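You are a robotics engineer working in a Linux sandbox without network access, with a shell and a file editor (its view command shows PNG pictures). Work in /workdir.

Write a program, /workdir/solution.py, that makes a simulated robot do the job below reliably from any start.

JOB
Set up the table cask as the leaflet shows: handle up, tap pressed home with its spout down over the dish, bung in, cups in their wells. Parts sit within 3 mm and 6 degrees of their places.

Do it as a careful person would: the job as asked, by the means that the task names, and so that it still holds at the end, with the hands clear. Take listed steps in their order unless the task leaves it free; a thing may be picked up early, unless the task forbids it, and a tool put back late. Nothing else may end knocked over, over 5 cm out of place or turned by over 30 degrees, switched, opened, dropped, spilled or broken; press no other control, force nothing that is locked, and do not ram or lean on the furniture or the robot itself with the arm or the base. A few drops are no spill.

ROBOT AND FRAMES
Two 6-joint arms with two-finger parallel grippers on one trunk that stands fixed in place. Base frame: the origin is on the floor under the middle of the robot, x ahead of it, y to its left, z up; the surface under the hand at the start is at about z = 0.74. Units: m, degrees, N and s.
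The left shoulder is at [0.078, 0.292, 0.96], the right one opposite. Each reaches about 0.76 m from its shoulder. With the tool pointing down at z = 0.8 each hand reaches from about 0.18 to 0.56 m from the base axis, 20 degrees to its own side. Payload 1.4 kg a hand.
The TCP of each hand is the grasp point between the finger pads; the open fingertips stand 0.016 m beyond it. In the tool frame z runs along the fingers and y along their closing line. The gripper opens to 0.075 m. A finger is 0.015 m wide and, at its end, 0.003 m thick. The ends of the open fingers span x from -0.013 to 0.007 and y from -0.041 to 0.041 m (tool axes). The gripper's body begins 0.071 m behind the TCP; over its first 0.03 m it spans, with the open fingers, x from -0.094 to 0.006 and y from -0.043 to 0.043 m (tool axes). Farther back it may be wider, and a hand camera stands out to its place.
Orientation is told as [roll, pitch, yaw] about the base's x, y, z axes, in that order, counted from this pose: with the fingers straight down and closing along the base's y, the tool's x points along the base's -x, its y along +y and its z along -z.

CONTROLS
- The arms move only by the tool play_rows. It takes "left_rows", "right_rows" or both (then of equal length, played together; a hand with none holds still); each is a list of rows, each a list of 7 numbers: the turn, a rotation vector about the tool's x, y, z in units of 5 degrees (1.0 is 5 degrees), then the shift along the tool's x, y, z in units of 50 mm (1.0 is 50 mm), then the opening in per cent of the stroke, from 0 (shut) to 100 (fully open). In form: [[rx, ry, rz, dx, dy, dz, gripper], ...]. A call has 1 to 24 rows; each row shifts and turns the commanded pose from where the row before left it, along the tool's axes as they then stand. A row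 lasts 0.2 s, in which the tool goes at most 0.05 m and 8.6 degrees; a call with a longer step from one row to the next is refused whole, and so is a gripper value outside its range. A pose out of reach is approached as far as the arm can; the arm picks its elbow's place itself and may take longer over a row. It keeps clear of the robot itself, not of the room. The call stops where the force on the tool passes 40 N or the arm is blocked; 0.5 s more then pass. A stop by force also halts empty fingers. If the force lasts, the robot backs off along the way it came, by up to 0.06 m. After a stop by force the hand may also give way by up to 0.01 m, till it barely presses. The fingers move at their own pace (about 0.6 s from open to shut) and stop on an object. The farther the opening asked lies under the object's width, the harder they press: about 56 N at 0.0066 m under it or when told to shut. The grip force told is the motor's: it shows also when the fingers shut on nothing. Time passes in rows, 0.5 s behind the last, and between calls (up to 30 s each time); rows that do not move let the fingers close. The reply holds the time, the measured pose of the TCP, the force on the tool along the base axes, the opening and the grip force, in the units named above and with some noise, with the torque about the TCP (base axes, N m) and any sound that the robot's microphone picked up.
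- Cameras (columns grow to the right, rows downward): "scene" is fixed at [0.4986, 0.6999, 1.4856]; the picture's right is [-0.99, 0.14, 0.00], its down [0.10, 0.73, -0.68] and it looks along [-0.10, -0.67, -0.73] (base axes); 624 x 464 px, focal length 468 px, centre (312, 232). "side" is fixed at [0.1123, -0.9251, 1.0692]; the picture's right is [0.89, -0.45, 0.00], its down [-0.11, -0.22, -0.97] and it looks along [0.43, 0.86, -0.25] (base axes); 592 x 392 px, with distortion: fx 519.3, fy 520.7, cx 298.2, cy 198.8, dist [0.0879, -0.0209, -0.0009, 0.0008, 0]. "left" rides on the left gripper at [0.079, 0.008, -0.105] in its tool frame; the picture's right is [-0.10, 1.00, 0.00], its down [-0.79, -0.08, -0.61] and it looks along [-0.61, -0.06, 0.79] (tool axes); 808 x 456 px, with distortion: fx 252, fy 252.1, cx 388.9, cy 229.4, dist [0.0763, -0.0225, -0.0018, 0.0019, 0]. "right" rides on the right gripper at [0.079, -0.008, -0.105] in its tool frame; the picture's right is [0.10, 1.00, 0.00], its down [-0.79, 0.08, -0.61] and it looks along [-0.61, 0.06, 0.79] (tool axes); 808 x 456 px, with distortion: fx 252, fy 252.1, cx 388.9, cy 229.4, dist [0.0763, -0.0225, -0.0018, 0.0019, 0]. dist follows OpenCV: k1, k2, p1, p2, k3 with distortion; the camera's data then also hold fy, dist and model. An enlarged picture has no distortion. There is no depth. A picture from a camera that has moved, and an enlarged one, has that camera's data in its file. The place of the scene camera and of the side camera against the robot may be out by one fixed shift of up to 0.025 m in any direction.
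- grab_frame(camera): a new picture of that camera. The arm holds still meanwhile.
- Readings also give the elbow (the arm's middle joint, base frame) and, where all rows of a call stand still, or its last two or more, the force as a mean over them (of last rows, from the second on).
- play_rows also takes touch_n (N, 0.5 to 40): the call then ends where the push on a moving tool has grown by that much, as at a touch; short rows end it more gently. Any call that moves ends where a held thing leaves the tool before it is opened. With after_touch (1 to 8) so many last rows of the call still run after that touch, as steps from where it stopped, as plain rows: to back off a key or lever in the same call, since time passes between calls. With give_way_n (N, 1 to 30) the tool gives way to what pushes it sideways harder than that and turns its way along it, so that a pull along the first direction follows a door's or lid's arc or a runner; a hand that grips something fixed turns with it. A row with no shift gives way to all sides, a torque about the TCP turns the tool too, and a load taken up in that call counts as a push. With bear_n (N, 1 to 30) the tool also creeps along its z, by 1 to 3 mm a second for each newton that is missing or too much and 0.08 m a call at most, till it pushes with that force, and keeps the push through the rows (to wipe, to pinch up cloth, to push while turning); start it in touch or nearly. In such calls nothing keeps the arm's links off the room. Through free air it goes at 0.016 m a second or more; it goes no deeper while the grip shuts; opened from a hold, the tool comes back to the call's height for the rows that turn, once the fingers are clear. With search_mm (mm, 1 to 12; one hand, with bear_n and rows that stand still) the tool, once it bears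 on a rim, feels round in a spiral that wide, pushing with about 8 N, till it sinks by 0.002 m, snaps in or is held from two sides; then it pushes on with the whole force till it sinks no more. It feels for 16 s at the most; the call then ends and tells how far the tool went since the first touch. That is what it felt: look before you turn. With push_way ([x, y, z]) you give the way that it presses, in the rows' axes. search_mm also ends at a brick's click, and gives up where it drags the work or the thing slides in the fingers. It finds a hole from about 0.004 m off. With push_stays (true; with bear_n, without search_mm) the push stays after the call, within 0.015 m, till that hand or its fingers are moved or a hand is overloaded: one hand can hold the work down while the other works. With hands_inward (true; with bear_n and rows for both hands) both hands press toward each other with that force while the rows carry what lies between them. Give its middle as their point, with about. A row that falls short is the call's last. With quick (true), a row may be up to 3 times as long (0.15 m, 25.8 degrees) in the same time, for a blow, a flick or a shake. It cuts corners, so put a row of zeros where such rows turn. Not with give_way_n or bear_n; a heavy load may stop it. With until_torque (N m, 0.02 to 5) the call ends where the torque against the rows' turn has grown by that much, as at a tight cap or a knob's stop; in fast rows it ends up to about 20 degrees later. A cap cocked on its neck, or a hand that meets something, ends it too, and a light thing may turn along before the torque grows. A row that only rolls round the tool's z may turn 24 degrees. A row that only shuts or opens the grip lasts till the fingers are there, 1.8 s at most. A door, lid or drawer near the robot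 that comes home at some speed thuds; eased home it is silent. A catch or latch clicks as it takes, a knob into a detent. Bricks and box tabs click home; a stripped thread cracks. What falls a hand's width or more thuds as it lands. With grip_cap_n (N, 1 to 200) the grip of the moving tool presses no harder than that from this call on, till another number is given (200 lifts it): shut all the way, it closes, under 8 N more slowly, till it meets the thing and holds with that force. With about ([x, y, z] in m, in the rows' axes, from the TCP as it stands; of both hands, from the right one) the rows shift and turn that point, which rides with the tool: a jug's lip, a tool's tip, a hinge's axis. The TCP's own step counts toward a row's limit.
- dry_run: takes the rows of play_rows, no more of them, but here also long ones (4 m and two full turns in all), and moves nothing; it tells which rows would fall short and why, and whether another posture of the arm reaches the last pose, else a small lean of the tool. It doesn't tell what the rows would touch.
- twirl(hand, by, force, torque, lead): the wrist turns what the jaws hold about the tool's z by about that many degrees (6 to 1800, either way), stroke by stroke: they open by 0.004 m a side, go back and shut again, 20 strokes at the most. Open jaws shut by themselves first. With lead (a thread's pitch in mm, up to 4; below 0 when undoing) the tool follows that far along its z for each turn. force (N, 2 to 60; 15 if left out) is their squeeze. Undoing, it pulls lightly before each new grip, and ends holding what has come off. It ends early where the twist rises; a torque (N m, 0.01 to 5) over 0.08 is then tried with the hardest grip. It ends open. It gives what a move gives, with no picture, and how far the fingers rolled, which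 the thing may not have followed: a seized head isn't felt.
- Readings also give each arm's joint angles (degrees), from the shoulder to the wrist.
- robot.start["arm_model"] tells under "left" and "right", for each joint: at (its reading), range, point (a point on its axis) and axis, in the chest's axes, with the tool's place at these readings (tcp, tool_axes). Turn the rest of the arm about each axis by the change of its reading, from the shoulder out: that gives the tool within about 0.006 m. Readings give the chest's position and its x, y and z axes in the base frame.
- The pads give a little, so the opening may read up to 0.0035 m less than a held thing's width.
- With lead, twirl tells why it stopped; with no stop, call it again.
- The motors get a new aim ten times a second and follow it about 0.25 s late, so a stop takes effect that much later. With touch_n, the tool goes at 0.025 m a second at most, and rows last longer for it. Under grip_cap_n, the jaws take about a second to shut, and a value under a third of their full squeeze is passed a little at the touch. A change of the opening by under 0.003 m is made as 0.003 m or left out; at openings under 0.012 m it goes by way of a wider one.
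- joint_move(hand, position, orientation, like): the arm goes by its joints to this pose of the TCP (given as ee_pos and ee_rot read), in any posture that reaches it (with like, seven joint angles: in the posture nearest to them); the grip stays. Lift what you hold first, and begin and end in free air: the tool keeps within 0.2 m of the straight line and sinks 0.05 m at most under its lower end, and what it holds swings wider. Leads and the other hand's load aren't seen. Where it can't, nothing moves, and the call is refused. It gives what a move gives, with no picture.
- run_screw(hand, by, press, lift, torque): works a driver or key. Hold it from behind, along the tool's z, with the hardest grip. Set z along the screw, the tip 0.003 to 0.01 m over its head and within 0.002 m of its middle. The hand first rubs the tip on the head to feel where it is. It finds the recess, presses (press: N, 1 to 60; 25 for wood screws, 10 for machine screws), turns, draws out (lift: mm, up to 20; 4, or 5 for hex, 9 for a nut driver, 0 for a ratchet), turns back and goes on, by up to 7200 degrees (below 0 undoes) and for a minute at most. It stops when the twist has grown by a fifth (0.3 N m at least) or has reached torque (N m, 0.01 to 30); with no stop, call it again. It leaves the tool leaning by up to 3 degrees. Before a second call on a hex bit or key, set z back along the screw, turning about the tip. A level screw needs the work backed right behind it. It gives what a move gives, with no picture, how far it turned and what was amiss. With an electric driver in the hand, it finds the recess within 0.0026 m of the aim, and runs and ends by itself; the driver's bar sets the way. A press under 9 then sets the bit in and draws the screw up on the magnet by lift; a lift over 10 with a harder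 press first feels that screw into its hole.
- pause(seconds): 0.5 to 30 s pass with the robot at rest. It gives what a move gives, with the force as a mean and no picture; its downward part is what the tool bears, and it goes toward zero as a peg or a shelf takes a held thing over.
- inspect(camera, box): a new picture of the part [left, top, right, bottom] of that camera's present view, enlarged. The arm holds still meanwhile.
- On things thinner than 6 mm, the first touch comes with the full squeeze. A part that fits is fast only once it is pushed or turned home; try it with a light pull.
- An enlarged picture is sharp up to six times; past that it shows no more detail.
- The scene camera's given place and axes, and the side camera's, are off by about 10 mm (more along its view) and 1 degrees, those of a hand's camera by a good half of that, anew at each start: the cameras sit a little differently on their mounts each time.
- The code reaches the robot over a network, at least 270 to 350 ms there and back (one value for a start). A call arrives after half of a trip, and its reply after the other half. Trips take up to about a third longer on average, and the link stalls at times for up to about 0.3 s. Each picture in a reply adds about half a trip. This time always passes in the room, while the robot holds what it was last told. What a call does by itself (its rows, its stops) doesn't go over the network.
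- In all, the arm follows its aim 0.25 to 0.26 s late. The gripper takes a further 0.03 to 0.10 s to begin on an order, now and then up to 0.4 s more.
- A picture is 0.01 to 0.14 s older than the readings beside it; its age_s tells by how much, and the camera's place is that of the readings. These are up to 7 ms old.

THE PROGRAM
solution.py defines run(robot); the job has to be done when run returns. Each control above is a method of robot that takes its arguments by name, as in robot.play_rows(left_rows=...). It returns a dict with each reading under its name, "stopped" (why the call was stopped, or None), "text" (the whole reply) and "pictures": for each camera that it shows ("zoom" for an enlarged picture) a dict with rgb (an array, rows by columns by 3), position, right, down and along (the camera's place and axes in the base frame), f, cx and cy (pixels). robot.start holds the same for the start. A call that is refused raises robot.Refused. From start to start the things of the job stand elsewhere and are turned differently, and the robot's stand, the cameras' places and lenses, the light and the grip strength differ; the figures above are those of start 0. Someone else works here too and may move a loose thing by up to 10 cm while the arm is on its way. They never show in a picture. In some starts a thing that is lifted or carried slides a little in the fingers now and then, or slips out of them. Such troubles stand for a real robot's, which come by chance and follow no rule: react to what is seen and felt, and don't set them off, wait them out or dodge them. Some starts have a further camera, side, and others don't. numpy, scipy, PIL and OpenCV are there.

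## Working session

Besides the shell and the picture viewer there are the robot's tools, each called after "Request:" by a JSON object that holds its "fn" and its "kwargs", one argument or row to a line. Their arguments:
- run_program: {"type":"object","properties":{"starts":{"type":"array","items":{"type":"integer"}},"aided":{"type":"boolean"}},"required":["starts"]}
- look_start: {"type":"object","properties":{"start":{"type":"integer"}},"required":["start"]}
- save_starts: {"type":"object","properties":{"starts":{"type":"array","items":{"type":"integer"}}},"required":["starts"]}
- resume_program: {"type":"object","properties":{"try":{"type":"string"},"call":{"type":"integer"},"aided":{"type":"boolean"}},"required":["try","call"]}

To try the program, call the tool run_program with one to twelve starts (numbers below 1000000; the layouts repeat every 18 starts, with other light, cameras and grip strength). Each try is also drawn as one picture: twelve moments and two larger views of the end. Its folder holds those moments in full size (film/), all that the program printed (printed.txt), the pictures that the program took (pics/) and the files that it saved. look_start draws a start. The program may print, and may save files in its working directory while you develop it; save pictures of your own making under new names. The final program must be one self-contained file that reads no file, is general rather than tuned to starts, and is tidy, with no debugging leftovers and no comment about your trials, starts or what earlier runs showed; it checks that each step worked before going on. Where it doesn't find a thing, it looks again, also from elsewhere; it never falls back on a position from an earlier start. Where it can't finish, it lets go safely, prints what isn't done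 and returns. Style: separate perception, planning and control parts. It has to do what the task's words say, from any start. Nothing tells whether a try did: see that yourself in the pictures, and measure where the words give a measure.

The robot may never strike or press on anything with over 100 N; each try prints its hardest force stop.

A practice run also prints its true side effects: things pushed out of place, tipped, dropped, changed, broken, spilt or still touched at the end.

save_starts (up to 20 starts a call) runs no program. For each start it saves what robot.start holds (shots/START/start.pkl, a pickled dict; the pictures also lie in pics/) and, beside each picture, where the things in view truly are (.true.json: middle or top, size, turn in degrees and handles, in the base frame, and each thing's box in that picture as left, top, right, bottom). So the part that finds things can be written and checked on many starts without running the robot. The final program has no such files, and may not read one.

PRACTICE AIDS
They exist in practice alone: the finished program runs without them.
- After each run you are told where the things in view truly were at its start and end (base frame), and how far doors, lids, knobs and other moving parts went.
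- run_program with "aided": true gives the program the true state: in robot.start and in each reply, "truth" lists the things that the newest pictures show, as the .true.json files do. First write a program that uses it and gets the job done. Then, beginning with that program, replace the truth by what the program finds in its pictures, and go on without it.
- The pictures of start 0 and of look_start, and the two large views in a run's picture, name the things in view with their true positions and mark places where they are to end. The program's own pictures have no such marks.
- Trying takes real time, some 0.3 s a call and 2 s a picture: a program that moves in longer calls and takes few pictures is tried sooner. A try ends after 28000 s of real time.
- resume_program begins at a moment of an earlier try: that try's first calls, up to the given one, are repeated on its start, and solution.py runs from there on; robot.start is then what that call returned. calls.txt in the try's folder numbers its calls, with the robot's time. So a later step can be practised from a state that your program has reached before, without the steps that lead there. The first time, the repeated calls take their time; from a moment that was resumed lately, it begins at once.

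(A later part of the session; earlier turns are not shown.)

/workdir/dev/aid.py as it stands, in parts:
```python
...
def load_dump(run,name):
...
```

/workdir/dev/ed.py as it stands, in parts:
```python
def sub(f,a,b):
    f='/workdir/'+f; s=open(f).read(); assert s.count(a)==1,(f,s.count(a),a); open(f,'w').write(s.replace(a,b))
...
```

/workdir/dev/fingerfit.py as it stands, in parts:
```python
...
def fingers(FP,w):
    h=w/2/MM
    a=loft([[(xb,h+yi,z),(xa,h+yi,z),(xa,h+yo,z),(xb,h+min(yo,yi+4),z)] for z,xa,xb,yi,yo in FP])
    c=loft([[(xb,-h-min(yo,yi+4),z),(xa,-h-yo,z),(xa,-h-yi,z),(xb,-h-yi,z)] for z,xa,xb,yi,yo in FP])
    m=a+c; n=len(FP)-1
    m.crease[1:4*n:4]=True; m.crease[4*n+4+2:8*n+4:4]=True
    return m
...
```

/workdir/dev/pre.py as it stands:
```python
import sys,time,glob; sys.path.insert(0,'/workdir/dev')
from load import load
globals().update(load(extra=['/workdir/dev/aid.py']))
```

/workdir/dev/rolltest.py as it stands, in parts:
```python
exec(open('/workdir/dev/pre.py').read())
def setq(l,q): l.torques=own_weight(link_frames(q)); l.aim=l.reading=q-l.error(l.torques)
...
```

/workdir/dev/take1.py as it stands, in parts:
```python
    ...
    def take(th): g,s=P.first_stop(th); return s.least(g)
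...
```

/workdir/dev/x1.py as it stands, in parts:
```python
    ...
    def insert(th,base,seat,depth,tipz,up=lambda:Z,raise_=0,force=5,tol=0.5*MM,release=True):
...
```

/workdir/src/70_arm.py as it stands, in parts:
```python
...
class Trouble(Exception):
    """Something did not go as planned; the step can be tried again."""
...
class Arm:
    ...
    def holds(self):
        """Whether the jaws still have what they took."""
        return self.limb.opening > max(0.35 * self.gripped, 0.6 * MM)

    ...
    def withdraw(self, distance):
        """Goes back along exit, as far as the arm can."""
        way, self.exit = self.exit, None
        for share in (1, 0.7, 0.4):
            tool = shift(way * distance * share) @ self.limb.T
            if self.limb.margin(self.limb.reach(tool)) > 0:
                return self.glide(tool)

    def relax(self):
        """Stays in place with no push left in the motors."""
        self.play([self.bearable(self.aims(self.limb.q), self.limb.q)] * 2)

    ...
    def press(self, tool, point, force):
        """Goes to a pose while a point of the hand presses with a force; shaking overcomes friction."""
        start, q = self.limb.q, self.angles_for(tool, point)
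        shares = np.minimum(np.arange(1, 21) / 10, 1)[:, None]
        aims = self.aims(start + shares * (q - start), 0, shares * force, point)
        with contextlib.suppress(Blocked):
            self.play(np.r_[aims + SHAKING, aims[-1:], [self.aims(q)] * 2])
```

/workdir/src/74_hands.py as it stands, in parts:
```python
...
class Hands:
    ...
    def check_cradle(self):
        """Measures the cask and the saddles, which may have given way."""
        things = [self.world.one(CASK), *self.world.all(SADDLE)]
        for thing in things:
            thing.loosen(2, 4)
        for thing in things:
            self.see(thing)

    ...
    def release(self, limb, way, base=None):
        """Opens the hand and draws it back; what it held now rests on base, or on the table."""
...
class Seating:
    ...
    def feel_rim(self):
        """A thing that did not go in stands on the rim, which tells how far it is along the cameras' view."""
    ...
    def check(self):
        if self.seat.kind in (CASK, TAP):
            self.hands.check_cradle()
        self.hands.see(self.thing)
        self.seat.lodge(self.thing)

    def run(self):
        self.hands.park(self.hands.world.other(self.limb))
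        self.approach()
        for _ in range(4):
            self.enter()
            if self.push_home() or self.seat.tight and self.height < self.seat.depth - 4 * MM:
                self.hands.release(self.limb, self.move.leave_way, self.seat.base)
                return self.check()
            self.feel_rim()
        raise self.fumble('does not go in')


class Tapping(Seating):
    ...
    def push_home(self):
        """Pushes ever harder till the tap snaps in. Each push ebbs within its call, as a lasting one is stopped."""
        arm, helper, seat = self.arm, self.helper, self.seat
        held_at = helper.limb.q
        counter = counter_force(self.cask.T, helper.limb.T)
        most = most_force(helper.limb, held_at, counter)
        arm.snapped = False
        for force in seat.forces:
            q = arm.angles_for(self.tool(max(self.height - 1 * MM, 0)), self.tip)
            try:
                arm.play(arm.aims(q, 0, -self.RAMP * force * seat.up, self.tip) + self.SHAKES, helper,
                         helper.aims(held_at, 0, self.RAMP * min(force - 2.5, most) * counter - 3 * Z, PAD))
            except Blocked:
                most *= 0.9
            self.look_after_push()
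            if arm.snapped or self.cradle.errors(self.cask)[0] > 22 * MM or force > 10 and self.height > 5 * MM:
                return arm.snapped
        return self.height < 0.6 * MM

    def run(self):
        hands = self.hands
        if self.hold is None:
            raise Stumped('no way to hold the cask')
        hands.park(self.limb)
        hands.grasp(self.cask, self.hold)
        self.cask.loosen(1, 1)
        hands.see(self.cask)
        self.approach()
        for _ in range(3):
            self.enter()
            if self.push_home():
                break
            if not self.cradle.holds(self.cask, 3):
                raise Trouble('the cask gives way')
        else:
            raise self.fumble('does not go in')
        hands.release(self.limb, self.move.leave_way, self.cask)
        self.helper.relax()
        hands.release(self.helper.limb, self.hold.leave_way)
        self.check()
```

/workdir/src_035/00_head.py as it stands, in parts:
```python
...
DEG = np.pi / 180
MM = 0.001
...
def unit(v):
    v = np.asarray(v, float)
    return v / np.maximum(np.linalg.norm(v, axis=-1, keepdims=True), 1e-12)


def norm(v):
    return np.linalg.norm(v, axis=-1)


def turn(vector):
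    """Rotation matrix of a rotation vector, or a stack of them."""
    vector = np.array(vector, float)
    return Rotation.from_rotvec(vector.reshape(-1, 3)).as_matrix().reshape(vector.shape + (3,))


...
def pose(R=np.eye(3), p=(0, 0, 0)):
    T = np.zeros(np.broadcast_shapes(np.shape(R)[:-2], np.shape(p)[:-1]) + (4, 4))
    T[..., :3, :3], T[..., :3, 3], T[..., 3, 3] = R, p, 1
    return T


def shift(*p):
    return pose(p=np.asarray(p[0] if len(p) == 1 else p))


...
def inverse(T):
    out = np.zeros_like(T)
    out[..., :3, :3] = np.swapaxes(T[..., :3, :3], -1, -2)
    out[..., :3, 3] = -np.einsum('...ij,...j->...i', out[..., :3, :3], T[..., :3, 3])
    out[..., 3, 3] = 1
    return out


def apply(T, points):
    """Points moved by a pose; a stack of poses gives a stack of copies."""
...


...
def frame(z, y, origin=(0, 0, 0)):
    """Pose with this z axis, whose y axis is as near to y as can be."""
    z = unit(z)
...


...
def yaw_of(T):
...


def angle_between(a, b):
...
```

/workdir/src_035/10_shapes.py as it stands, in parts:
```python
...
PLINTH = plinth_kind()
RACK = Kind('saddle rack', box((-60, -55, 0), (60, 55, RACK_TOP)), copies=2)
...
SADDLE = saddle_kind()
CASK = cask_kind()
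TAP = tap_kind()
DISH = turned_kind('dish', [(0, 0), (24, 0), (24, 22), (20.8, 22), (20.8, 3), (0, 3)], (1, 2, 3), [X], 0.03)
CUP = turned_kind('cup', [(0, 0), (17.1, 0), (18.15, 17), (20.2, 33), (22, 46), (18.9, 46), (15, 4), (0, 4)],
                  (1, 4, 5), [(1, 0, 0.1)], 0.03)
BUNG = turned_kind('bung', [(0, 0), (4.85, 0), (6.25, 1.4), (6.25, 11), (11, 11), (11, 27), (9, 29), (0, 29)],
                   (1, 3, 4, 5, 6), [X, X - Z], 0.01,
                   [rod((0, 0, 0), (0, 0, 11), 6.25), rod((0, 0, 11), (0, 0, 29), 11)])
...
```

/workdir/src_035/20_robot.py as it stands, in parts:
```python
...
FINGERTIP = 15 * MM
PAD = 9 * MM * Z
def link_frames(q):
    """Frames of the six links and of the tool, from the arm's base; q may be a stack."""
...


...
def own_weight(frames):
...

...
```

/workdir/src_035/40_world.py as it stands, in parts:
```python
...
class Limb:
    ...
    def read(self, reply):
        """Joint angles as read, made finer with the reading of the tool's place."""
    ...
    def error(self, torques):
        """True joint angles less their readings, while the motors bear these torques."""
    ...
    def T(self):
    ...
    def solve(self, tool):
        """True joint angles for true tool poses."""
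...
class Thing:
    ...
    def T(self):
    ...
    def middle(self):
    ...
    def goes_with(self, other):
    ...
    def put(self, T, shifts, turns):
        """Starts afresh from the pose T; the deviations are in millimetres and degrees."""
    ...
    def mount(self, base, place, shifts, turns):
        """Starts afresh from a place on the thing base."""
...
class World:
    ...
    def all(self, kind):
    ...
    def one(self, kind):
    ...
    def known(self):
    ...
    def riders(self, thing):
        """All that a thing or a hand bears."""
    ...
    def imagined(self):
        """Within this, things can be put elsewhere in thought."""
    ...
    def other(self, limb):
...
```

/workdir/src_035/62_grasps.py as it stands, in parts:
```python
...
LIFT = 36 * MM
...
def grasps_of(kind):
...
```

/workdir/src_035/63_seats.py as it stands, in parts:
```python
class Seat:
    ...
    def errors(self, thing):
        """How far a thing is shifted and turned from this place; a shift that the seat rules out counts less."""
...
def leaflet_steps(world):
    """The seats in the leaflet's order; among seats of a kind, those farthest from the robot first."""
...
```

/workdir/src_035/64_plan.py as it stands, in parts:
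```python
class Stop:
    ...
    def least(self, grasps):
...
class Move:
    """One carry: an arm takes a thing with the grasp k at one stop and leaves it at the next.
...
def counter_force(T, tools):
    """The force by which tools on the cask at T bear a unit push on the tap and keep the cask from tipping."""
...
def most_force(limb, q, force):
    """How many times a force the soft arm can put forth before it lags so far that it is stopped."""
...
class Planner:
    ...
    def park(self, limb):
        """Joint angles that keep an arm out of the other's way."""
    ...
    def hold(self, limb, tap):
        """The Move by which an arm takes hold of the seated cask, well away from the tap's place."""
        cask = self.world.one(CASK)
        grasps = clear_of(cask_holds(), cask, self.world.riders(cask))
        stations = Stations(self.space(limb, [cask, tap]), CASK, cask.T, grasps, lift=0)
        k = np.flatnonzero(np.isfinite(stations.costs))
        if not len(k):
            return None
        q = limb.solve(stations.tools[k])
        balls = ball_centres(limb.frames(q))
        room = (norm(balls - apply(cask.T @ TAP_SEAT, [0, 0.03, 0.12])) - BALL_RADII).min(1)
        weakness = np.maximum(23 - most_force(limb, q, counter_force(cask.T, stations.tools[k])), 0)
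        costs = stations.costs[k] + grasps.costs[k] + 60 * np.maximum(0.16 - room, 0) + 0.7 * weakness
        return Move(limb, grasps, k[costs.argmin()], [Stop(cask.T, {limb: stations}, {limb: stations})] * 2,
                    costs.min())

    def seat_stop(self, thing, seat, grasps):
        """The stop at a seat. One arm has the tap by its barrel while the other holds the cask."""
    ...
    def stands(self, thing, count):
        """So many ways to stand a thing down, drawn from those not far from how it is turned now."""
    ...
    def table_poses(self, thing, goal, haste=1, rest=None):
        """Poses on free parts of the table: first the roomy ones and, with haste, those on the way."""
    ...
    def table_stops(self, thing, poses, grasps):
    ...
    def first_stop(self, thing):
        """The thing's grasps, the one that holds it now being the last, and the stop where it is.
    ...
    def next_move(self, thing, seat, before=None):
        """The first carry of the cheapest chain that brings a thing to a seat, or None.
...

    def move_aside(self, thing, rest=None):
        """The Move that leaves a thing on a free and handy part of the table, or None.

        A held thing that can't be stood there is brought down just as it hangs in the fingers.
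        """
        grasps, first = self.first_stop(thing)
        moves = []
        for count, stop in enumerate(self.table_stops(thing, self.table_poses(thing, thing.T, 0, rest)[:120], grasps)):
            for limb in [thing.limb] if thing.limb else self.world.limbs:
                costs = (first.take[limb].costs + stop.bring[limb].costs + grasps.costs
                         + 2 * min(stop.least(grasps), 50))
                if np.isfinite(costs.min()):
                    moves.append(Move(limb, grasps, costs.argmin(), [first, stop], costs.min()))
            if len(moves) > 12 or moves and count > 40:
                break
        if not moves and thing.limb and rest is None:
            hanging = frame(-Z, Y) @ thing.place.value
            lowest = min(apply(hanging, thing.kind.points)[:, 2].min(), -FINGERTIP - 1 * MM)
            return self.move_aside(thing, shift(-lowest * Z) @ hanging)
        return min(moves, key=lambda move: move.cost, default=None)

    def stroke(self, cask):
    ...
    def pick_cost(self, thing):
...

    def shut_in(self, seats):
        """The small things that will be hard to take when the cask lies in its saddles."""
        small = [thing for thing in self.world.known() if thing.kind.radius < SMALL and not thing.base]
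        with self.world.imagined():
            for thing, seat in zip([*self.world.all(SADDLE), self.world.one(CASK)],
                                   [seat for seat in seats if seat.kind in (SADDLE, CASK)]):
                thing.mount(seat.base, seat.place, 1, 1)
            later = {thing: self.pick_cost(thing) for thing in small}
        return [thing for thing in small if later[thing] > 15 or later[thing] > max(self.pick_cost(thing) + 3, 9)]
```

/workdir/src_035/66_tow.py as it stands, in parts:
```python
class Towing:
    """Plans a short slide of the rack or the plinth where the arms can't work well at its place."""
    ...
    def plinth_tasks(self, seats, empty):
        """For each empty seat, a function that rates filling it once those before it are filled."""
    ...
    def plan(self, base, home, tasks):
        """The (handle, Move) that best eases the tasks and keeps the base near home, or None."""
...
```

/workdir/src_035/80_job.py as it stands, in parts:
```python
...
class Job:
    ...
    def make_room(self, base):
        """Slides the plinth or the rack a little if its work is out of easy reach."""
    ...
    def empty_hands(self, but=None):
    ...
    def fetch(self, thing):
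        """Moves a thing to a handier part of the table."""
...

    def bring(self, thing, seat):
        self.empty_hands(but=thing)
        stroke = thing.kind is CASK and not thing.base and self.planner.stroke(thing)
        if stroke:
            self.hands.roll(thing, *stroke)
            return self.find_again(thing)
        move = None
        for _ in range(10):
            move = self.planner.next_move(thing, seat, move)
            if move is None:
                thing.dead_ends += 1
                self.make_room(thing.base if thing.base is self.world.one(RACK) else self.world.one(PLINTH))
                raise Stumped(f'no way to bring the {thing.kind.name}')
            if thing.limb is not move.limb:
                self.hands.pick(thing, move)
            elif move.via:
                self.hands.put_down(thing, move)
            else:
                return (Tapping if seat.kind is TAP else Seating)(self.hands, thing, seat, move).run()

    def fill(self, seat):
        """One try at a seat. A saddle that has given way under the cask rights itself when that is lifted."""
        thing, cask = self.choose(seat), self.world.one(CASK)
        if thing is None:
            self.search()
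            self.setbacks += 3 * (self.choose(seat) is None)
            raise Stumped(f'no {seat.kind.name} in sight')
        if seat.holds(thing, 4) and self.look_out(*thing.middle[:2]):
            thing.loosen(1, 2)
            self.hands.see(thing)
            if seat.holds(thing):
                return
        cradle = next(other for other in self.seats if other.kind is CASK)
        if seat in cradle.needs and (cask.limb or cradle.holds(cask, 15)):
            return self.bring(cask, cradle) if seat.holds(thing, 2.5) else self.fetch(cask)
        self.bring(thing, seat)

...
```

```bash
cd /workdir; cat dev/plantest.py; cat dev/aid.py | head -60; cat dev/load.py
```

```text
import sys,time; sys.path.insert(0,'/workdir/dev')
from load import *
globals().update(load(upto=69,extra=['/workdir/dev/aid.py']))
rng=np.random.default_rng(1)
def setq(l,q): l.torques=own_weight(link_frames(q)); l.aim=l.reading=q-l.error(l.torques)
full=sys.argv[1]=='full'
for n in map(int,sys.argv[2:]):
    st,tr=load_start(n); w=World(st); aid_world(w,tr,lambda th,G,t:(th.kind is TAP and [pickle.load(open(f'/workdir/shots/{n}/tap.pkl','rb'))] or [None])[0] if th.kind is TAP and n not in (12,16) else G[rng.integers(len(G))],n); P=Planner(w); TW=Towing(w,P); seats=leaflet_steps(w)
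    for l in w.limbs: setq(l,P.park(l))
    out=f'== {n}'
    for base,mk in ((w.one(PLINTH),lambda:TW.plinth_tasks(seats,seats)),(w.one(RACK),TW.rack_tasks)):
        t=time.time(); tasks=mk(); a=[TW.strain(base,base.T,k) for k in tasks]; r=TW.plan(base,base.T,tasks)
        f=lambda a:' '.join(f'{x:.0f}' for x in a)
        out+=f' | {base.kind.name[:6]} [{f(a)}]'
        if r:
            h,m=r; T=m.goal@inverse(h.T)@base.T; d=T[:2,3]-base.T[:2,3]; out+=f' tow {(d/MM).round()} {yaw_of(inverse(base.T)@T)/DEG:.0f} {m.limb.name[0]} c{m.cost:.0f} w{m.width/MM:.0f} crowd {TW.crowding(base,T):.0f}'; base.put(T,1,1)
            out+=f' -> [{f([TW.strain(base,base.T,k) for k in tasks])}]'
        out+=f' {time.time()-t:.0f}s'
    print(out,flush=True)
    if not full: continue
    out='    '; used=set()
    for th in P.shut_in(seats):
        t=time.time(); m=P.move_aside(th); out+=f' FETCH {th.kind.name} '+('NONE' if m is None else f'{m.limb.name[0]}{m.cost:.0f} w{m.width/MM:.0f} {m.goal[:2,3].round(2)}')+f'({time.time()-t:.0f}s)'
        if m: th.put(m.goal,1,1)
    for seat in seats:
        t=time.time(); thing=min([x for x in w.all(seat.kind) if x not in used],key=lambda x:x.T[0,3] if seat.kind is SADDLE else norm(x.middle-seat.T[:3,3])); used.add(thing)
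        m=P.next_move(thing,seat); out+=f' {thing.kind.name[:3]}:'+('NONE' if m is None else f"{m.limb.name[0]}{''.join('A' if s.giver else 'T' for s in m.via)}{m.cost:.0f}")+f'({time.time()-t:.0f}s)'
        thing.mount(seat.base,seat.place,1,1)
    print(out,flush=True)
NAMES={'cask plinth':PLINTH,'cask saddle':SADDLE,'table cask':CASK,'wooden bung':BUNG,'drip dish':DISH,'tasting cup':CUP,'brass tap':TAP,'tap block':BLOCK,'saddle rack':RACK}
np.set_printoptions(precision=3,suppress=True,linewidth=170)
def truth_poses(t):
    k=NAMES[t['name']]; c=np.array(t['centre']); T=shift(c[0],c[1],TABLE_Z)@spin(Z,t['yaw']*DEG)
    if k is SADDLE: return [shift(0,0,0.017)@T]
    if k is CASK: return [T@shift(0,-0.019,0)]
    if k is BUNG and t['tilt']>135: return [T@BUNG.rests[1]]
    if k is BUNG and t['tilt']>45 or k is TAP:
        return [shift(c[0],c[1],TABLE_Z)@spin(Z,a*DEG)@shift(-apply(r,k.middle)*[1,1,0])@r for a in range(0,360,15) for r in (k.rests[:2] if k is TAP else k.rests[2:])]
    return [T]
LEAF={0:(.814,-.176,0),1:(.807,.056,-2),2:(0.799,-0.075,0),3:(.801,-.045,4),4:(.81,.12,0),5:(.804,-.151,3),6:(.805,.262,-1),7:(.80,.093,-3),8:(.809,-.04,0),9:(.805,.109,-3),10:(.812,.105,-1),11:(.796,.133,-1),12:(.766,.236,0),13:(.781,-.026,6),14:(.80,.08,0),15:(.784,.065,-6),16:(.814,.151,-1),17:(.786,.097,-1)}
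def aid_world(world,truth,choose=None,n=None):
    used=set()
    for t in truth:
        if t['name'] not in NAMES: continue
        k=NAMES[t['name']]; thing=[x for x in world.all(k) if x not in used][0]; used.add(thing)
        G=truth_poses(t); thing.put(G[0] if len(G)==1 else choose(thing,G,t),(1,1,0.3),(0.2,0.2,1))
    if not world.one(RACK).known:
        a,b=[s.T for s in world.all(SADDLE)]; T=a.copy(); T[:3,3]=(a[:3,3]+b[:3,3])/2; T[2,3]=TABLE_Z; world.one(RACK).put(T,(1,1,.3),(.2,.2,1))
    for s in world.all(SADDLE): s.set_on(world.one(RACK))
    x,y,a=LEAF[n or 0]; world.one(LEAFLET).put(shift(x,y,TABLE_Z)@spin(Z,a*DEG)@shift(-0.095,0,0),5,1)
def load_start(n):
    import pickle,json,glob
    st=pickle.load(open(f'/workdir/shots/{n}/start.pkl','rb')); truth={}
    for f in glob.glob(f'/workdir/shots/{n}/pics/*.true.json'):
        for t in json.load(open(f))['things']: truth[(t['name'],tuple(t['centre']))]=t
    return st,list(truth.values())
_aid=aid_world
def aid_world(world,truth,choose=None,n=None):
    _aid(world,truth,choose,n); t=world.one(TAP)
    if t.known: t.put(shift(0,0,TABLE_Z+9*MM-t.T[2,3])@t.T,1,1)

def load_dump(run,name):
    import pickle,re
    n=int(re.search(r'start(\d+)',run).group(1)); st=pickle.load(open(f'/workdir/shots/{n%18}/start.pkl','rb')); d=pickle.load(open(f'/workdir/runs/{run}/{name}.pkl','rb'))
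    if 'start' in d: st={**d['start'],'pictures':{k:{**p,'rgb':np.zeros(p['rgb'],np.uint8)} for k,p in d['start']['pictures'].items()}}
    st=dict(st); pics=dict(st['pictures'])
    side=len(d['f'][1])>27
    if side: pics['side']=pics.get('side',pics['scene'])
    else: pics.pop('side',None)
    st['pictures']=pics; w=World(st); w.filter.restore(d['f'])
    for t,(b,k) in zip(w.things,d['things']):
        t.known=k; t.base=None if b is None else (w.limbs if b[0]=='L' else w.things)[b[1]]
        if t.limb: t.limb.held=t
    for t,v in zip(w.things,d.get('sockets',[(None,False)]*14)): t.socket,t.tumbled=v
    for l,v in zip(w.limbs,d['limbs']): l.aim,l.reading,l.torques,l.opening=v
    return w,d

def pic_of(run,call):
    import glob,json
    from PIL import Image
    ins=[int(c.split()[0]) for c in open(f'/workdir/runs/{run}/calls.txt') if c.split()[-1]=='inspect']
    js=sorted(glob.glob(f'/workdir/runs/{run}/pics/*_zoom.json'),key=lambda f:int(f.split('/')[-1].split('_')[0]))
    f=js[ins.index(call)]; j=json.load(open(f)); j['rgb']=np.array(Image.open(f[:-4]+'png').convert('RGB')); return Picture(j)
def overlay(w,camera,picture,out):
    from PIL import Image
    im=np.ascontiguousarray(picture.rgb.copy()); scr=w.screens(camera); C=inverse(camera.T)
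    for th in w.known():
        o=Outline(th.kind.mesh,C@th.T,picture,scr(th),300)
        if len(o)==0: continue
import glob,sys,pickle,json,os
def load(pattern='/workdir/src/*.py',upto=99,extra=()):
    ns={}
    for f in sorted(glob.glob(pattern)):
        if int(os.path.basename(f)[:2])<=upto: exec(compile(open(f).read(),f,'exec'),ns)
    for f in extra: exec(compile(open(f).read(),f,'exec'),ns)
    ns['np'].set_printoptions(precision=3,suppress=True,linewidth=170)
    return ns
```

```bash
cd /workdir; cat > dev/holdtest.py <<'E'
exec(open('/workdir/dev/pre.py').read())
def setq(l,q): l.torques=own_weight(link_frames(q)); l.aim=l.reading=q-l.error(l.torques)
def report(w,P,seats):
    out=''
    with w.imagined():
        for th,s in zip([*w.all(SADDLE),w.one(DISH),w.one(CASK)],seats): th.mount(s.base,s.place,1,1)
        tap=w.one(TAP); g=grasps_of(TAP); st=P.seat_stop(tap,seats[4],g)
        for l in w.limbs:
            h=P.hold(l,tap); o=w.other(l)
            if h is None: out+=f' {l.name[0]}:none'; continue
            tool=h.goal@h.grasp; most=most_force(l,l.solve(tool),counter_force(w.one(CASK).T,tool))
            out+=f' {l.name[0]}: most {most:.0f} c{h.cost:.1f} seat {(st.bring[o].costs+g.costs).min():.1f}'
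    return out
for run in sys.argv[1:]:
    name=glob.glob(f'/workdir/runs/{run}/w*s.pkl')[0].split('/')[-1][:-4]
    w,d=load_dump(run,name); P=Planner(w); TW=Towing(w,P); seats=leaflet_steps(w)
    for l in w.limbs: setq(l,P.park(l))
    base=w.one(PLINTH); t=time.time(); out=f'{int(run.split("start")[1])%18:2d} {run[4:]} {base.T[:2,3].round(2)} {yaw_of(base.T)/DEG:.0f}'+report(w,P,seats)
    tasks=TW.plinth_tasks(seats,seats); r=TW.plan(base,base.T,tasks)
    if r:
        h,m=r; T=m.goal@inverse(h.T)@base.T; out+=f' | tow {((T[:2,3]-base.T[:2,3])/MM).round()} {yaw_of(inverse(base.T)@T)/DEG:.0f}'; base.put(T,1,1); out+=report(w,P,seats)
    print(out,f'{time.time()-t:.0f}s',flush=True)
E
sed -i 's/+ 0.7 \* weakness$/+ 1.8 * weakness/' src/64_plan.py; grep -n "1.8 \* weakness" src/64_plan.py
export OMP_NUM_THREADS=1; (python dev/holdtest.py 037_start90 035_start72 037_start93 033_start57 037_start84 034_start66 033_start48 037_start85 034_start67 > /tmp/h1.txt 2>&1 &  python dev/holdtest.py 034_start60 033_start42 033_start56 035_start74 033_start44 034_start63 037_start91 037_start88 033_start49 > /tmp/h2.txt 2>&1; wait); cat /tmp/h1.txt /tmp/h2.txt
```

```text
101:        costs = stations.costs[k] + grasps.costs[k] + 60 * np.maximum(0.16 - room, 0) + 1.8 * weakness
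Still running in the background as job /tmp/bash_jobs.1000/8fa0984bacfe (pid 11943).
```

```bash
cat /tmp/h1.txt /tmp/h2.txt
```

```text
 0 start90 [ 0.5  -0.04] -90 l: most 17 c16.2 seat 18.9 r: most 19 c15.0 seat 17.6 | tow [-0.  0.] -18 l: most 15 c22.9 seat 26.4 r: most 28 c5.9 seat 8.6 78s
 0 start72 [ 0.49 -0.04] -90 l: most 17 c16.2 seat 18.9 r: most 19 c15.0 seat 17.9 | tow [-0.  0.] -18 l: most 15 c22.9 seat 26.5 r: most 27 c5.9 seat 8.7 78s
 3 start93 [ 0.55 -0.06] -87 l: most 17 c19.9 seat 26.2 r: most 17 c18.2 seat 22.9 | tow [-13. -13.] -12 l: most 17 c19.1 seat 23.7 r: most 23 c7.6 seat 12.5 95s
 3 start57 [ 0.56 -0.05] -87 l: most 16 c20.1 seat 26.5 r: most 17 c18.2 seat 22.8 | tow [-13. -13.] -12 l: most 17 c19.2 seat 23.8 r: most 23 c8.0 seat 12.9 106s
12 start84 [0.52 0.09] -97 l: most 16 c20.2 seat 23.6 r: most 17 c16.9 seat 19.6 | tow [-19.  -0.] 12 l: most 24 c6.0 seat 8.7 r: most 17 c17.4 seat 20.1 99s
12 start66 [0.52 0.09] -97 l: most 15 c20.5 seat 23.9 r: most 17 c16.7 seat 19.5 | tow [-19.   0.] 12 l: most 24 c6.1 seat 8.7 r: most 17 c17.4 seat 20.1 133s
12 start48 [0.51 0.09] -97 l: most 16 c20.3 seat 23.6 r: most 17 c16.7 seat 19.5 | tow [-19.  -0.] 12 l: most 24 c5.9 seat 8.5 r: most 17 c17.1 seat 19.9 116s
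13 start85 [0.51 0.02] -94 l: most 19 c15.1 seat 17.8 r: most 17 c16.7 seat 19.3 | tow [-13. -13.] -12 l: most 15 c21.4 seat 25.1 r: most 23 c5.9 seat 8.6 82s
13 start67 [0.5  0.01] -94 l: most 19 c15.0 seat 17.8 r: most 17 c16.4 seat 19.0 | tow [-13. -13.] -12 l: most 15 c21.7 seat 25.4 r: most 23 c5.9 seat 8.6 90s
 6 start60 [0.57 0.16] -93 l: most 14 c22.9 seat 31.7 r: most 8 c45.2 seat inf | tow [-27. -27.] 18 l: most 24 c6.9 seat 8.8 r: most 9 c42.1 seat 82.8 115s
 6 start42 [0.57 0.16] -93 l: most 14 c22.8 seat 31.4 r: most 8 c45.2 seat inf | tow [-27. -27.] 18 l: most 24 c6.6 seat 8.6 r: most 9 c42.1 seat 82.9 113s
 2 start56 [ 0.47 -0.  ] -89 l: most 21 c10.7 seat 13.6 r: most 24 c7.6 seat 10.5 9s
 2 start74 [0.48 0.  ] -89 l: most 23 c10.7 seat 13.6 r: most 23 c7.5 seat 10.4 9s
 8 start44 [ 0.48 -0.05] -89 l: most 17 c16.7 seat 19.5 r: most 24 c6.6 seat 9.5 9s
 9 start63 [0.5  0.06] -90 l: most 24 c7.1 seat 10.0 r: most 17 c16.7 seat 19.4 9s
 1 start91 [0.5  0.06] -88 l: most 24 c7.2 seat 9.7 r: most 17 c16.5 seat 19.2 8s
16 start88 [0.45 0.12] -94 l: most 26 c5.8 seat 16.4 r: most 18 c14.5 seat 33.1 41s
13 start49 [0.5  0.02] -94 l: most 19 c15.1 seat 18.1 r: most 17 c16.5 seat 19.1 | tow [-13. -13.] -12 l: most 15 c21.3 seat 24.9 r: most 23 c5.9 seat 8.5 88s
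```

```bash
cd /workdir; python - <<'E'
import sys; sys.path.insert(0,'dev')
from ed import sub,cut
sub('src/64_plan.py','+ 1.8 * weakness','+ 2.5 * weakness')
# makeshift rests
sub('src/64_plan.py','''    def move_aside(self, thing, rest=None):
        """The Move that leaves a thing on a free and handy part of the table, or None.

        A held thing that can't be stood there is brought down just as it hangs in the fingers.
        """
        grasps, first = self.first_stop(thing)
        moves = []
        for count, stop in enumerate(self.table_stops(thing, self.table_poses(thing, thing.T, 0, rest)[:120], grasps)):
            for limb in [thing.limb] if thing.limb else self.world.limbs:
                costs = (first.take[limb].costs + stop.bring[limb].costs + grasps.costs
                         + 2 * min(stop.least(grasps), 50))
                if np.isfinite(costs.min()):
                    moves.append(Move(limb, grasps, costs.argmin(), [first, stop], costs.min()))
            if len(moves) > 12 or moves and count > 40:
                break
        if not moves and thing.limb and rest is None:
            hanging = frame(-Z, Y) @ thing.place.value
            lowest = min(apply(hanging, thing.kind.points)[:, 2].min(), -FINGERTIP - 1 * MM)
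            return self.move_aside(thing, shift(-lowest * Z) @ hanging)
        return min(moves, key=lambda move: move.cost, default=None)
''','''    def makeshifts(self, thing):
        """Poses on the table for a held thing that can't be stood there: leaning, or just as it hangs."""
        tool = self.stands(thing, 1)[0] @ inverse(thing.place.value)
        axis = unit(np.cross(tool[:3, 2], -Z))
        for hand in [pose(turn(axis * lean * DEG)) @ tool for lean in (10, 20)] + [frame(-Z, Y)]:
            points = np.r_[apply(thing.place.value, thing.kind.points), [(FINGERTIP + 1 * MM) * Z]]
            yield shift(-apply(hand, points)[:, 2].min() * Z) @ hand @ thing.place.value

    def move_aside(self, thing):
        """The Move that leaves a thing on a free and handy part of the table, or None."""
        grasps, first = self.first_stop(thing)
        moves = []
        for rest in [None, *(self.makeshifts(thing) if thing.limb else ())]:
            poses = self.table_poses(thing, thing.T, 0, rest)[:120]
            for count, stop in enumerate(self.table_stops(thing, poses, grasps)):
                for limb in [thing.limb] if thing.limb else self.world.limbs:
                    costs = (first.take[limb].costs + stop.bring[limb].costs + grasps.costs
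                             + 2 * min(stop.least(grasps), 50))
                    if np.isfinite(costs.min()):
                        moves.append(Move(limb, grasps, costs.argmin(), [first, stop], costs.min()))
                if len(moves) > 12 or moves and count > 40:
                    break
            if moves:
                return min(moves, key=lambda move: move.cost)
        return None
''')
sub('src/64_plan.py','''    def shut_in(self, seats):
''','''    def blocker(self, thing):
        """A part without which a thing that is out of the hands' reach could be taken, or None."""
        near = [other for other in self.world.known() if other.kind.mass and not thing.goes_with(other)
                and norm(other.middle - thing.middle) < other.kind.radius + 0.12]
        for other in [] if np.isfinite(self.pick_cost(thing)) else sorted(near, key=lambda other: other.kind.mass):
            with self.world.imagined():
                for gone in [other, *self.world.riders(other)]:
                    gone.known = False
                if np.isfinite(self.pick_cost(thing)) and other.kind is not SADDLE:
                    return other
        return None

    def shut_in(self, seats):
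''')
sub('src/80_job.py','''                thing.dead_ends += 1
                self.make_room(thing.base if thing.base is self.world.one(RACK) else self.world.one(PLINTH))
                raise''','''                self.open_the_way(thing)
                raise''')
sub('src/80_job.py','''    def bring(self, thing, seat):
''','''    def open_the_way(self, thing):
        """Tries to change something so that a thing for which there is no plan can be brought after all."""
        if thing.limb:
            return self.empty_hands()
        thing.dead_ends += 1
        blocker = self.planner.blocker(thing)
        if blocker:
            self.fetch(blocker)
            return self.fetch(thing)
        self.make_room(thing.base if thing.base is self.world.one(RACK) else self.world.one(PLINTH))

    def bring(self, thing, seat):
''')
sub('src/80_job.py','''(cask.limb or cradle.holds(cask, 15)):''','''(cask.limb or cask.known and cradle.errors(cask)[0] < 0.1):''')
E
grep -n "def shut_in" -B14 src/64_plan.py | head -5; sed -n 95,143p src/10_shapes.py; grep -n "class Kind" -A48 src/05_mesh.py src/10_shapes.py | cut -d- -f3- | cut -c1-140
```

```text
342-        return first.least(grasps)
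343-
344-    def blocker(self, thing):
345-        """A part without which a thing that is out of the hands' reach could be taken, or None."""
346-        near = [other for other in self.world.known() if other.kind.mass and not thing.goes_with(other)
                   24, (1, 3, 4, 6))
    rest = [rod((0, 0, 28), (0, -24, 28), 4, 16), rod((0, 0, 28), (0, 15.3, 28), 3.5, 16), key]
    mesh = sum(rest, barrel)
    pieces = [rod((0, 0, -11), (0, 0, 0), 5.5, 12), rod((0, 0, 0), (0, 0, 40), 9, 12)] + rest
    sides = [shift(0, 0, 9 * MM) @ pose(swing((x, 0.2, 0), Z)) for x in (0.98, -0.98)]
    return Kind('tap', mesh, pieces, sides + [lying(mesh, -Z)], sides, mass=0.06)


def turned_kind(name, profile, creases, sides, mass, pieces=None):
    mesh = lathe(profile, 32, creases)
    rests = [lying(mesh, up) for up in (Z, -Z, *sides)]
    return Kind(name, mesh, pieces or [lathe(profile, 16)], rests, rests[:1], 60, mass)


def leaflet_kind():
    """The origin is in the middle of the sheet's foot; the sheet leans back towards x."""
    sheet = box((0, -210, 0), (2, 210, 303)).moved(shift(0, 0, 2 * MM) @ spin(Y, 29.3 * DEG))
    return Kind('leaflet', sheet + box((0, -210, 0), (191, 210, 2)))


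PLINTH = plinth_kind()
RACK = Kind('saddle rack', box((-60, -55, 0), (60, 55, RACK_TOP)), copies=2)
BLOCK = block_kind()
LEAFLET = leaflet_kind()
SADDLE = saddle_kind()
CASK = cask_kind()
TAP = tap_kind()
DISH = turned_kind('dish', [(0, 0), (24, 0), (24, 22), (20.8, 22), (20.8, 3), (0, 3)], (1, 2, 3), [X], 0.03)
CUP = turned_kind('cup', [(0, 0), (17.1, 0), (18.15, 17), (20.2, 33), (22, 46), (18.9, 46), (15, 4), (0, 4)],
                  (1, 4, 5), [(1, 0, 0.1)], 0.03)
BUNG = turned_kind('bung', [(0, 0), (4.85, 0), (6.25, 1.4), (6.25, 11), (11, 11), (11, 27), (9, 29), (0, 29)],
                   (1, 3, 4, 5, 6), [X, X - Z], 0.01,
                   [rod((0, 0, 0), (0, 0, 11), 6.25), rod((0, 0, 11), (0, 0, 29), 11)])


FLAT_TOPS = {PLINTH: PLINTH_TOP * MM, RACK: RACK_TOP * MM, BLOCK: BLOCK_TOP * MM}


def at(*millimetres):
    return shift(np.array(millimetres) * MM)


RACK_SEATS = [at(*slot, RACK_TOP) for slot in RACK_SLOTS]
SADDLE_SEATS = [at(*slot, PLINTH_TOP) for slot in SLOTS]
DISH_SEAT = at(*DISH_WELL, PLINTH_TOP - WELL_DEPTH)
CUP_SEATS = [at(*well, PLINTH_TOP - WELL_DEPTH) for well in CUP_WELLS]
CASK_SEAT = at(0, 105, PLINTH_TOP + 100) @ spin(X, 90 * DEG)
TAP_SEAT = at(0, -20, 152)
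BUNG_SEAT = at(0, 52, 32) @ spin(X, -90 * DEG)
src/10_shapes.py:7:class Kind:
    """What all things of one kind have in common.

    pieces are meshes whose hulls make up the solid. rests are the poses in which the thing can
    lie on a level face at height zero, and stands those in which it may be put down. copies is how
    many turns about its z leave it the same.
    """

    def __init__(self, name, mesh, pieces=None, rests=(np.eye(4),), stands=None, copies=1, mass=0.0):
        self.name, self.mesh, self.mass = name, mesh, mass
        self.rests, self.stands = rests, stands or rests
        self.solids = [Solid(piece.triangles) for piece in pieces or [mesh]]
        self.round = copies > 2
        self.same = spin(Z, np.arange(copies) * 2 * np.pi / copies)
        corners = mesh.triangles.reshape(-1, 3)
        self.middle = (corners.min(0) + corners.max(0)) / 2
        self.radius = norm(corners - self.middle).max()
        self.points = surface_points(mesh, np.clip(self.radius / 4, 6 * MM, 18 * MM))


def lying(mesh, up):
    """The rest of a mesh on that face of its hull whose inner normal is nearest to up."""
    faces = ConvexHull(mesh.triangles.reshape(-1, 3)).equations
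    face = faces[np.argmin(faces[:, :3] @ unit(up))]
    return shift(0, 0, -face[3]) @ pose(swing(-face[:3], Z))


PLINTH_TOP = 24
WELL_DEPTH = 11
CUP_WELLS = [(98, 50), (-98, 50), (98, -40), (-98, -40)]
DISH_WELL = (0, -73)
SLOTS = [(0, 77), (0, -7)]
RACK_TOP = 17
RACK_SLOTS = [(0, 30), (0, -30)]
BLOCK_TOP = 20
BELLY = 51.75
BLOCK_HOLES = [(-30, 0, 5.8), (30, 0, 6.7)]


def plinth_kind():
    body = box((-130, -110, 0), (130, 110, PLINTH_TOP))
    rims = [circle(*well, 18.85) for well in CUP_WELLS] + [circle(*DISH_WELL, 24.9)]
    rims += [rectangle(*slot, 70.3, 12.4) for slot in SLOTS]
    return Kind('plinth', sum((mark(rim, PLINTH_TOP) for rim in rims), body))


def block_kind():
    body = box((-60, -30, 0), (60, 30, BLOCK_TOP))
    return Kind('tap block', sum((mark(circle(*hole), BLOCK_TOP) for hole in BLOCK_HOLES), body))
```

```bash
cd /workdir; python - <<'E'
import sys; sys.path.insert(0,'dev')
from ed import sub,cut
sub('src/64_plan.py','''        near = [other for other in self.world.known() if other.kind.mass and not thing.goes_with(other)
                and norm(other.middle - thing.middle) < other.kind.radius + 0.12]
        for other in [] if np.isfinite(self.pick_cost(thing)) else sorted(near, key=lambda other: other.kind.mass):
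            with self.world.imagined():
                for gone in [other, *self.world.riders(other)]:
                    gone.known = False
                if np.isfinite(self.pick_cost(thing)) and other.kind is not SADDLE:
                    return other
        return None
''','''        if np.isfinite(self.pick_cost(thing)):
            return None
        near = [other for other in self.world.known() if other.kind in (BUNG, DISH, CUP, CASK)
                and not thing.goes_with(other) and norm(other.middle - thing.middle) < other.kind.radius + 0.12]
        for other in sorted(near, key=lambda other: other.kind.mass):
            with self.world.imagined():
                for gone in [other, *self.world.riders(other)]:
                    gone.known = False
                if np.isfinite(self.pick_cost(thing)):
                    return other
        return None
''')
sub('src/74_hands.py','''                return self.check()
            self.feel_rim()
''','''                return self.check()
            self.thing.fumbled = True
            self.feel_rim()
''')
sub('src/74_hands.py','''            if arm.snapped or self.cradle.errors(self.cask)[0] > 22 * MM or force > 10 and self.height > 5 * MM:
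                return arm.snapped
        return self.height < 0.6 * MM
''','''            gives_way = self.cradle.errors(self.cask)[0] > 22 * MM or self.saddle_topples()
            if arm.snapped or gives_way or force > 10 and self.height > 5 * MM:
                return arm.snapped
        return self.height < 0.6 * MM

    def saddle_topples(self):
        return any(angle_between(saddle.T[:3, 2], Z) > 11.5 * DEG for saddle in self.hands.world.all(SADDLE))

    def let_go(self):
        """Takes the helper off the cask, which it first draws back if a saddle is about to fall."""
        if self.saddle_topples():
            self.helper.press(self.hold.goal @ self.hold.grasp, PAD, 2 * self.seat.up)
        self.helper.relax()
        self.hands.release(self.helper.limb, self.hold.leave_way)
''')
sub('src/74_hands.py','''            if not self.cradle.holds(self.cask, 3):
                raise Trouble('the cask gives way')
''','''            if self.saddle_topples() or not self.cradle.holds(self.cask, 3):
                self.arm.withdraw(LIFT)
                self.let_go()
                hands.check_cradle()
                raise Trouble('the cask gives way')
''')
sub('src/74_hands.py','''        self.helper.relax()
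        hands.release(self.helper.limb, self.hold.leave_way)
        self.check()
''','''        self.let_go()
        self.check()
''')
E
cat > /tmp/b85.py <<'E'
exec(open('/workdir/dev/pre.py').read())
w,d=load_dump('037_start84','w0720'); P=Planner(w); cup=[l for l in w.limbs if l.held][0].held
t=time.time(); m=P.move_aside(cup); print('84 aside',m and (m.goal[:3,3],np.degrees(angle_between(m.goal[:3,2],Z)),m.cost),time.time()-t)
w,d=load_dump('037_start85','w0855'); P=Planner(w); seats=leaflet_steps(w); cask=w.one(CASK)
print('cradle err',seats[3].errors(cask))
for s in w.all(SADDLE):
    t=time.time(); b=P.blocker(s); print(s.middle,P.pick_cost(s),b and b.kind.name,time.time()-t)
m=P.move_aside(cask); print('cask aside',m and (m.limb.name,m.cost,m.goal[:3,2:].T))
cask.put(m.goal,1,1)
for s in w.all(SADDLE): print(s.middle,s.T[:3,:3].round(2).tolist(),P.pick_cost(s))
s=max(w.all(SADDLE),key=lambda s:s.middle[0]); t=time.time(); m=P.next_move(s,seats[0]); print(m and (m.limb.name,m.cost,len(m.via)),time.time()-t)
E
OMP_NUM_THREADS=1 python /tmp/b85.py; python dev/calls_mont.py 037_start85 3 0.7 784-790 803-806 831
```

```text
84 aside (array([ 0.487, -0.142,  0.743]), np.float64(9.99999999999972), np.float64(5.0553589737603)) 128.83853483200073
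cradle err (np.float64(0.037873358599596334), np.float64(0.3102047450239714))
[0.637 0.009 0.768] 20.033183602372482 None 8.170613288879395
[0.493 0.021 0.798] inf cask 17.313499927520752
cask aside ('left', np.float64(7.491134792419822), array([[-0.999,  0.047, -0.   ],
       [ 0.549,  0.436,  0.792]]))
[0.637 0.009 0.768] [[-0.02, -0.12, 0.99], [-1.0, 0.01, -0.01], [-0.01, -0.99, -0.12]] 17.701007901198707
[0.493 0.021 0.798] [[0.07, -0.98, -0.18], [1.0, 0.07, 0.02], [-0.0, -0.18, 0.98]] 2.1200027062314306
('right', np.float64(38.51086009563767), 1) 8.912659883499146
[(785, '853_zoom.png'), (786, '854_zoom.png'), (790, '858_zoom.png'), (803, '871_zoom.png'), (804, '872_zoom.png'), (805, '873_zoom.png'), (806, '875_zoom.png'), (831, '900_zoom.png')]
```

View /workdir/pics/m.png

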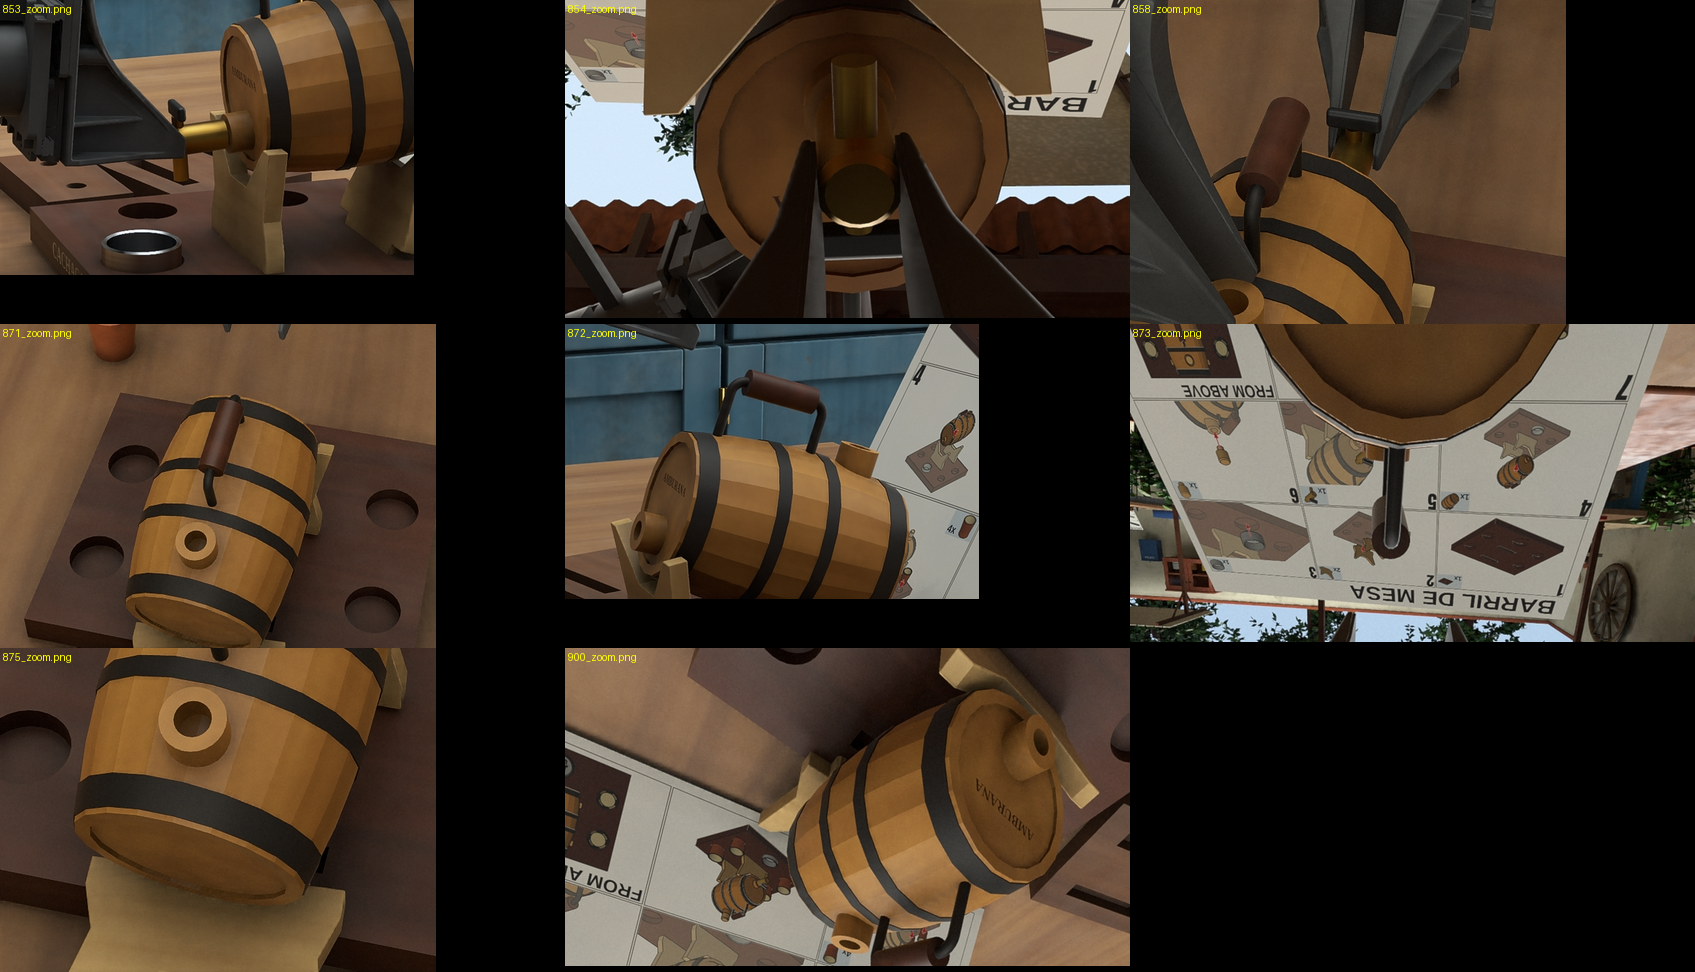

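```bash
cd /workdir; sed -i 's/self.cradle.errors(self.cask)\[0\] > 22 \* MM/self.cradle.errors(self.cask)[0] > 17 * MM/' src/74_hands.py; cat dev/resume.py; ls runs/037_start85/*.pkl | xargs -n1 basename | tr '\n' ' '; grep -n "^643 \|^644 " runs/037_start85/calls.txt;  grep -n "^720 \|^688 " runs/037_start84/calls.txt
```

```text
"""python dev/resume.py RUN DUMP [extra.py]: builds solution.py to go on from that dump."""
import sys,pickle,re,base64,zlib,subprocess
run,name=sys.argv[1:3]; d=pickle.load(open(f'/workdir/runs/{run}/{name}.pkl','rb'))
if 'start' not in d:
    st=pickle.load(open(f"/workdir/shots/{run.split('start')[1]}/start.pkl",'rb')); st={k:v for k,v in st.items() if k!='text'}
    st['pictures']={k:{**p,'rgb':p['rgb'].shape} for k,p in st['pictures'].items()}; d['start']=st; d['calls']=int(name[1:5])
open('/tmp/state.py','w').write('STATE=%r\n'%base64.b64encode(zlib.compress(pickle.dumps(d))).decode())
subprocess.run(['python','/workdir/build.py','/workdir/dev/dbg.py','/tmp/state.py']+sys.argv[3:]); print('resume',run,'call',d['calls'])
w0134s.pkl w0170.pkl w0192t.pkl w0195.pkl w0327.pkl w0365.pkl w0408.pkl w0435t.pkl w0439.pkl w0511.pkl w0530t.pkl w0569.pkl w0616t.pkl w0643.pkl w0755p.pkl w0786t.pkl w0796.pkl w0807t.pkl w0831.pkl w0848t.pkl w0855.pkl w0855t.pkl w0861.pkl w0861t.pkl w0866.pkl w0866t.pkl w0871.pkl w0871t.pkl w0876.pkl w0876t.pkl w0913.pkl w0932t.pkl w0948.pkl w0968t.pkl w0981.pkl w1031.pkl w1078.pkl 643:643 1534.3 s play_rows
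644:644 1551.7 s play_rows
688:688 1587.2 s inspect
720:720 1645.5 s inspect
```

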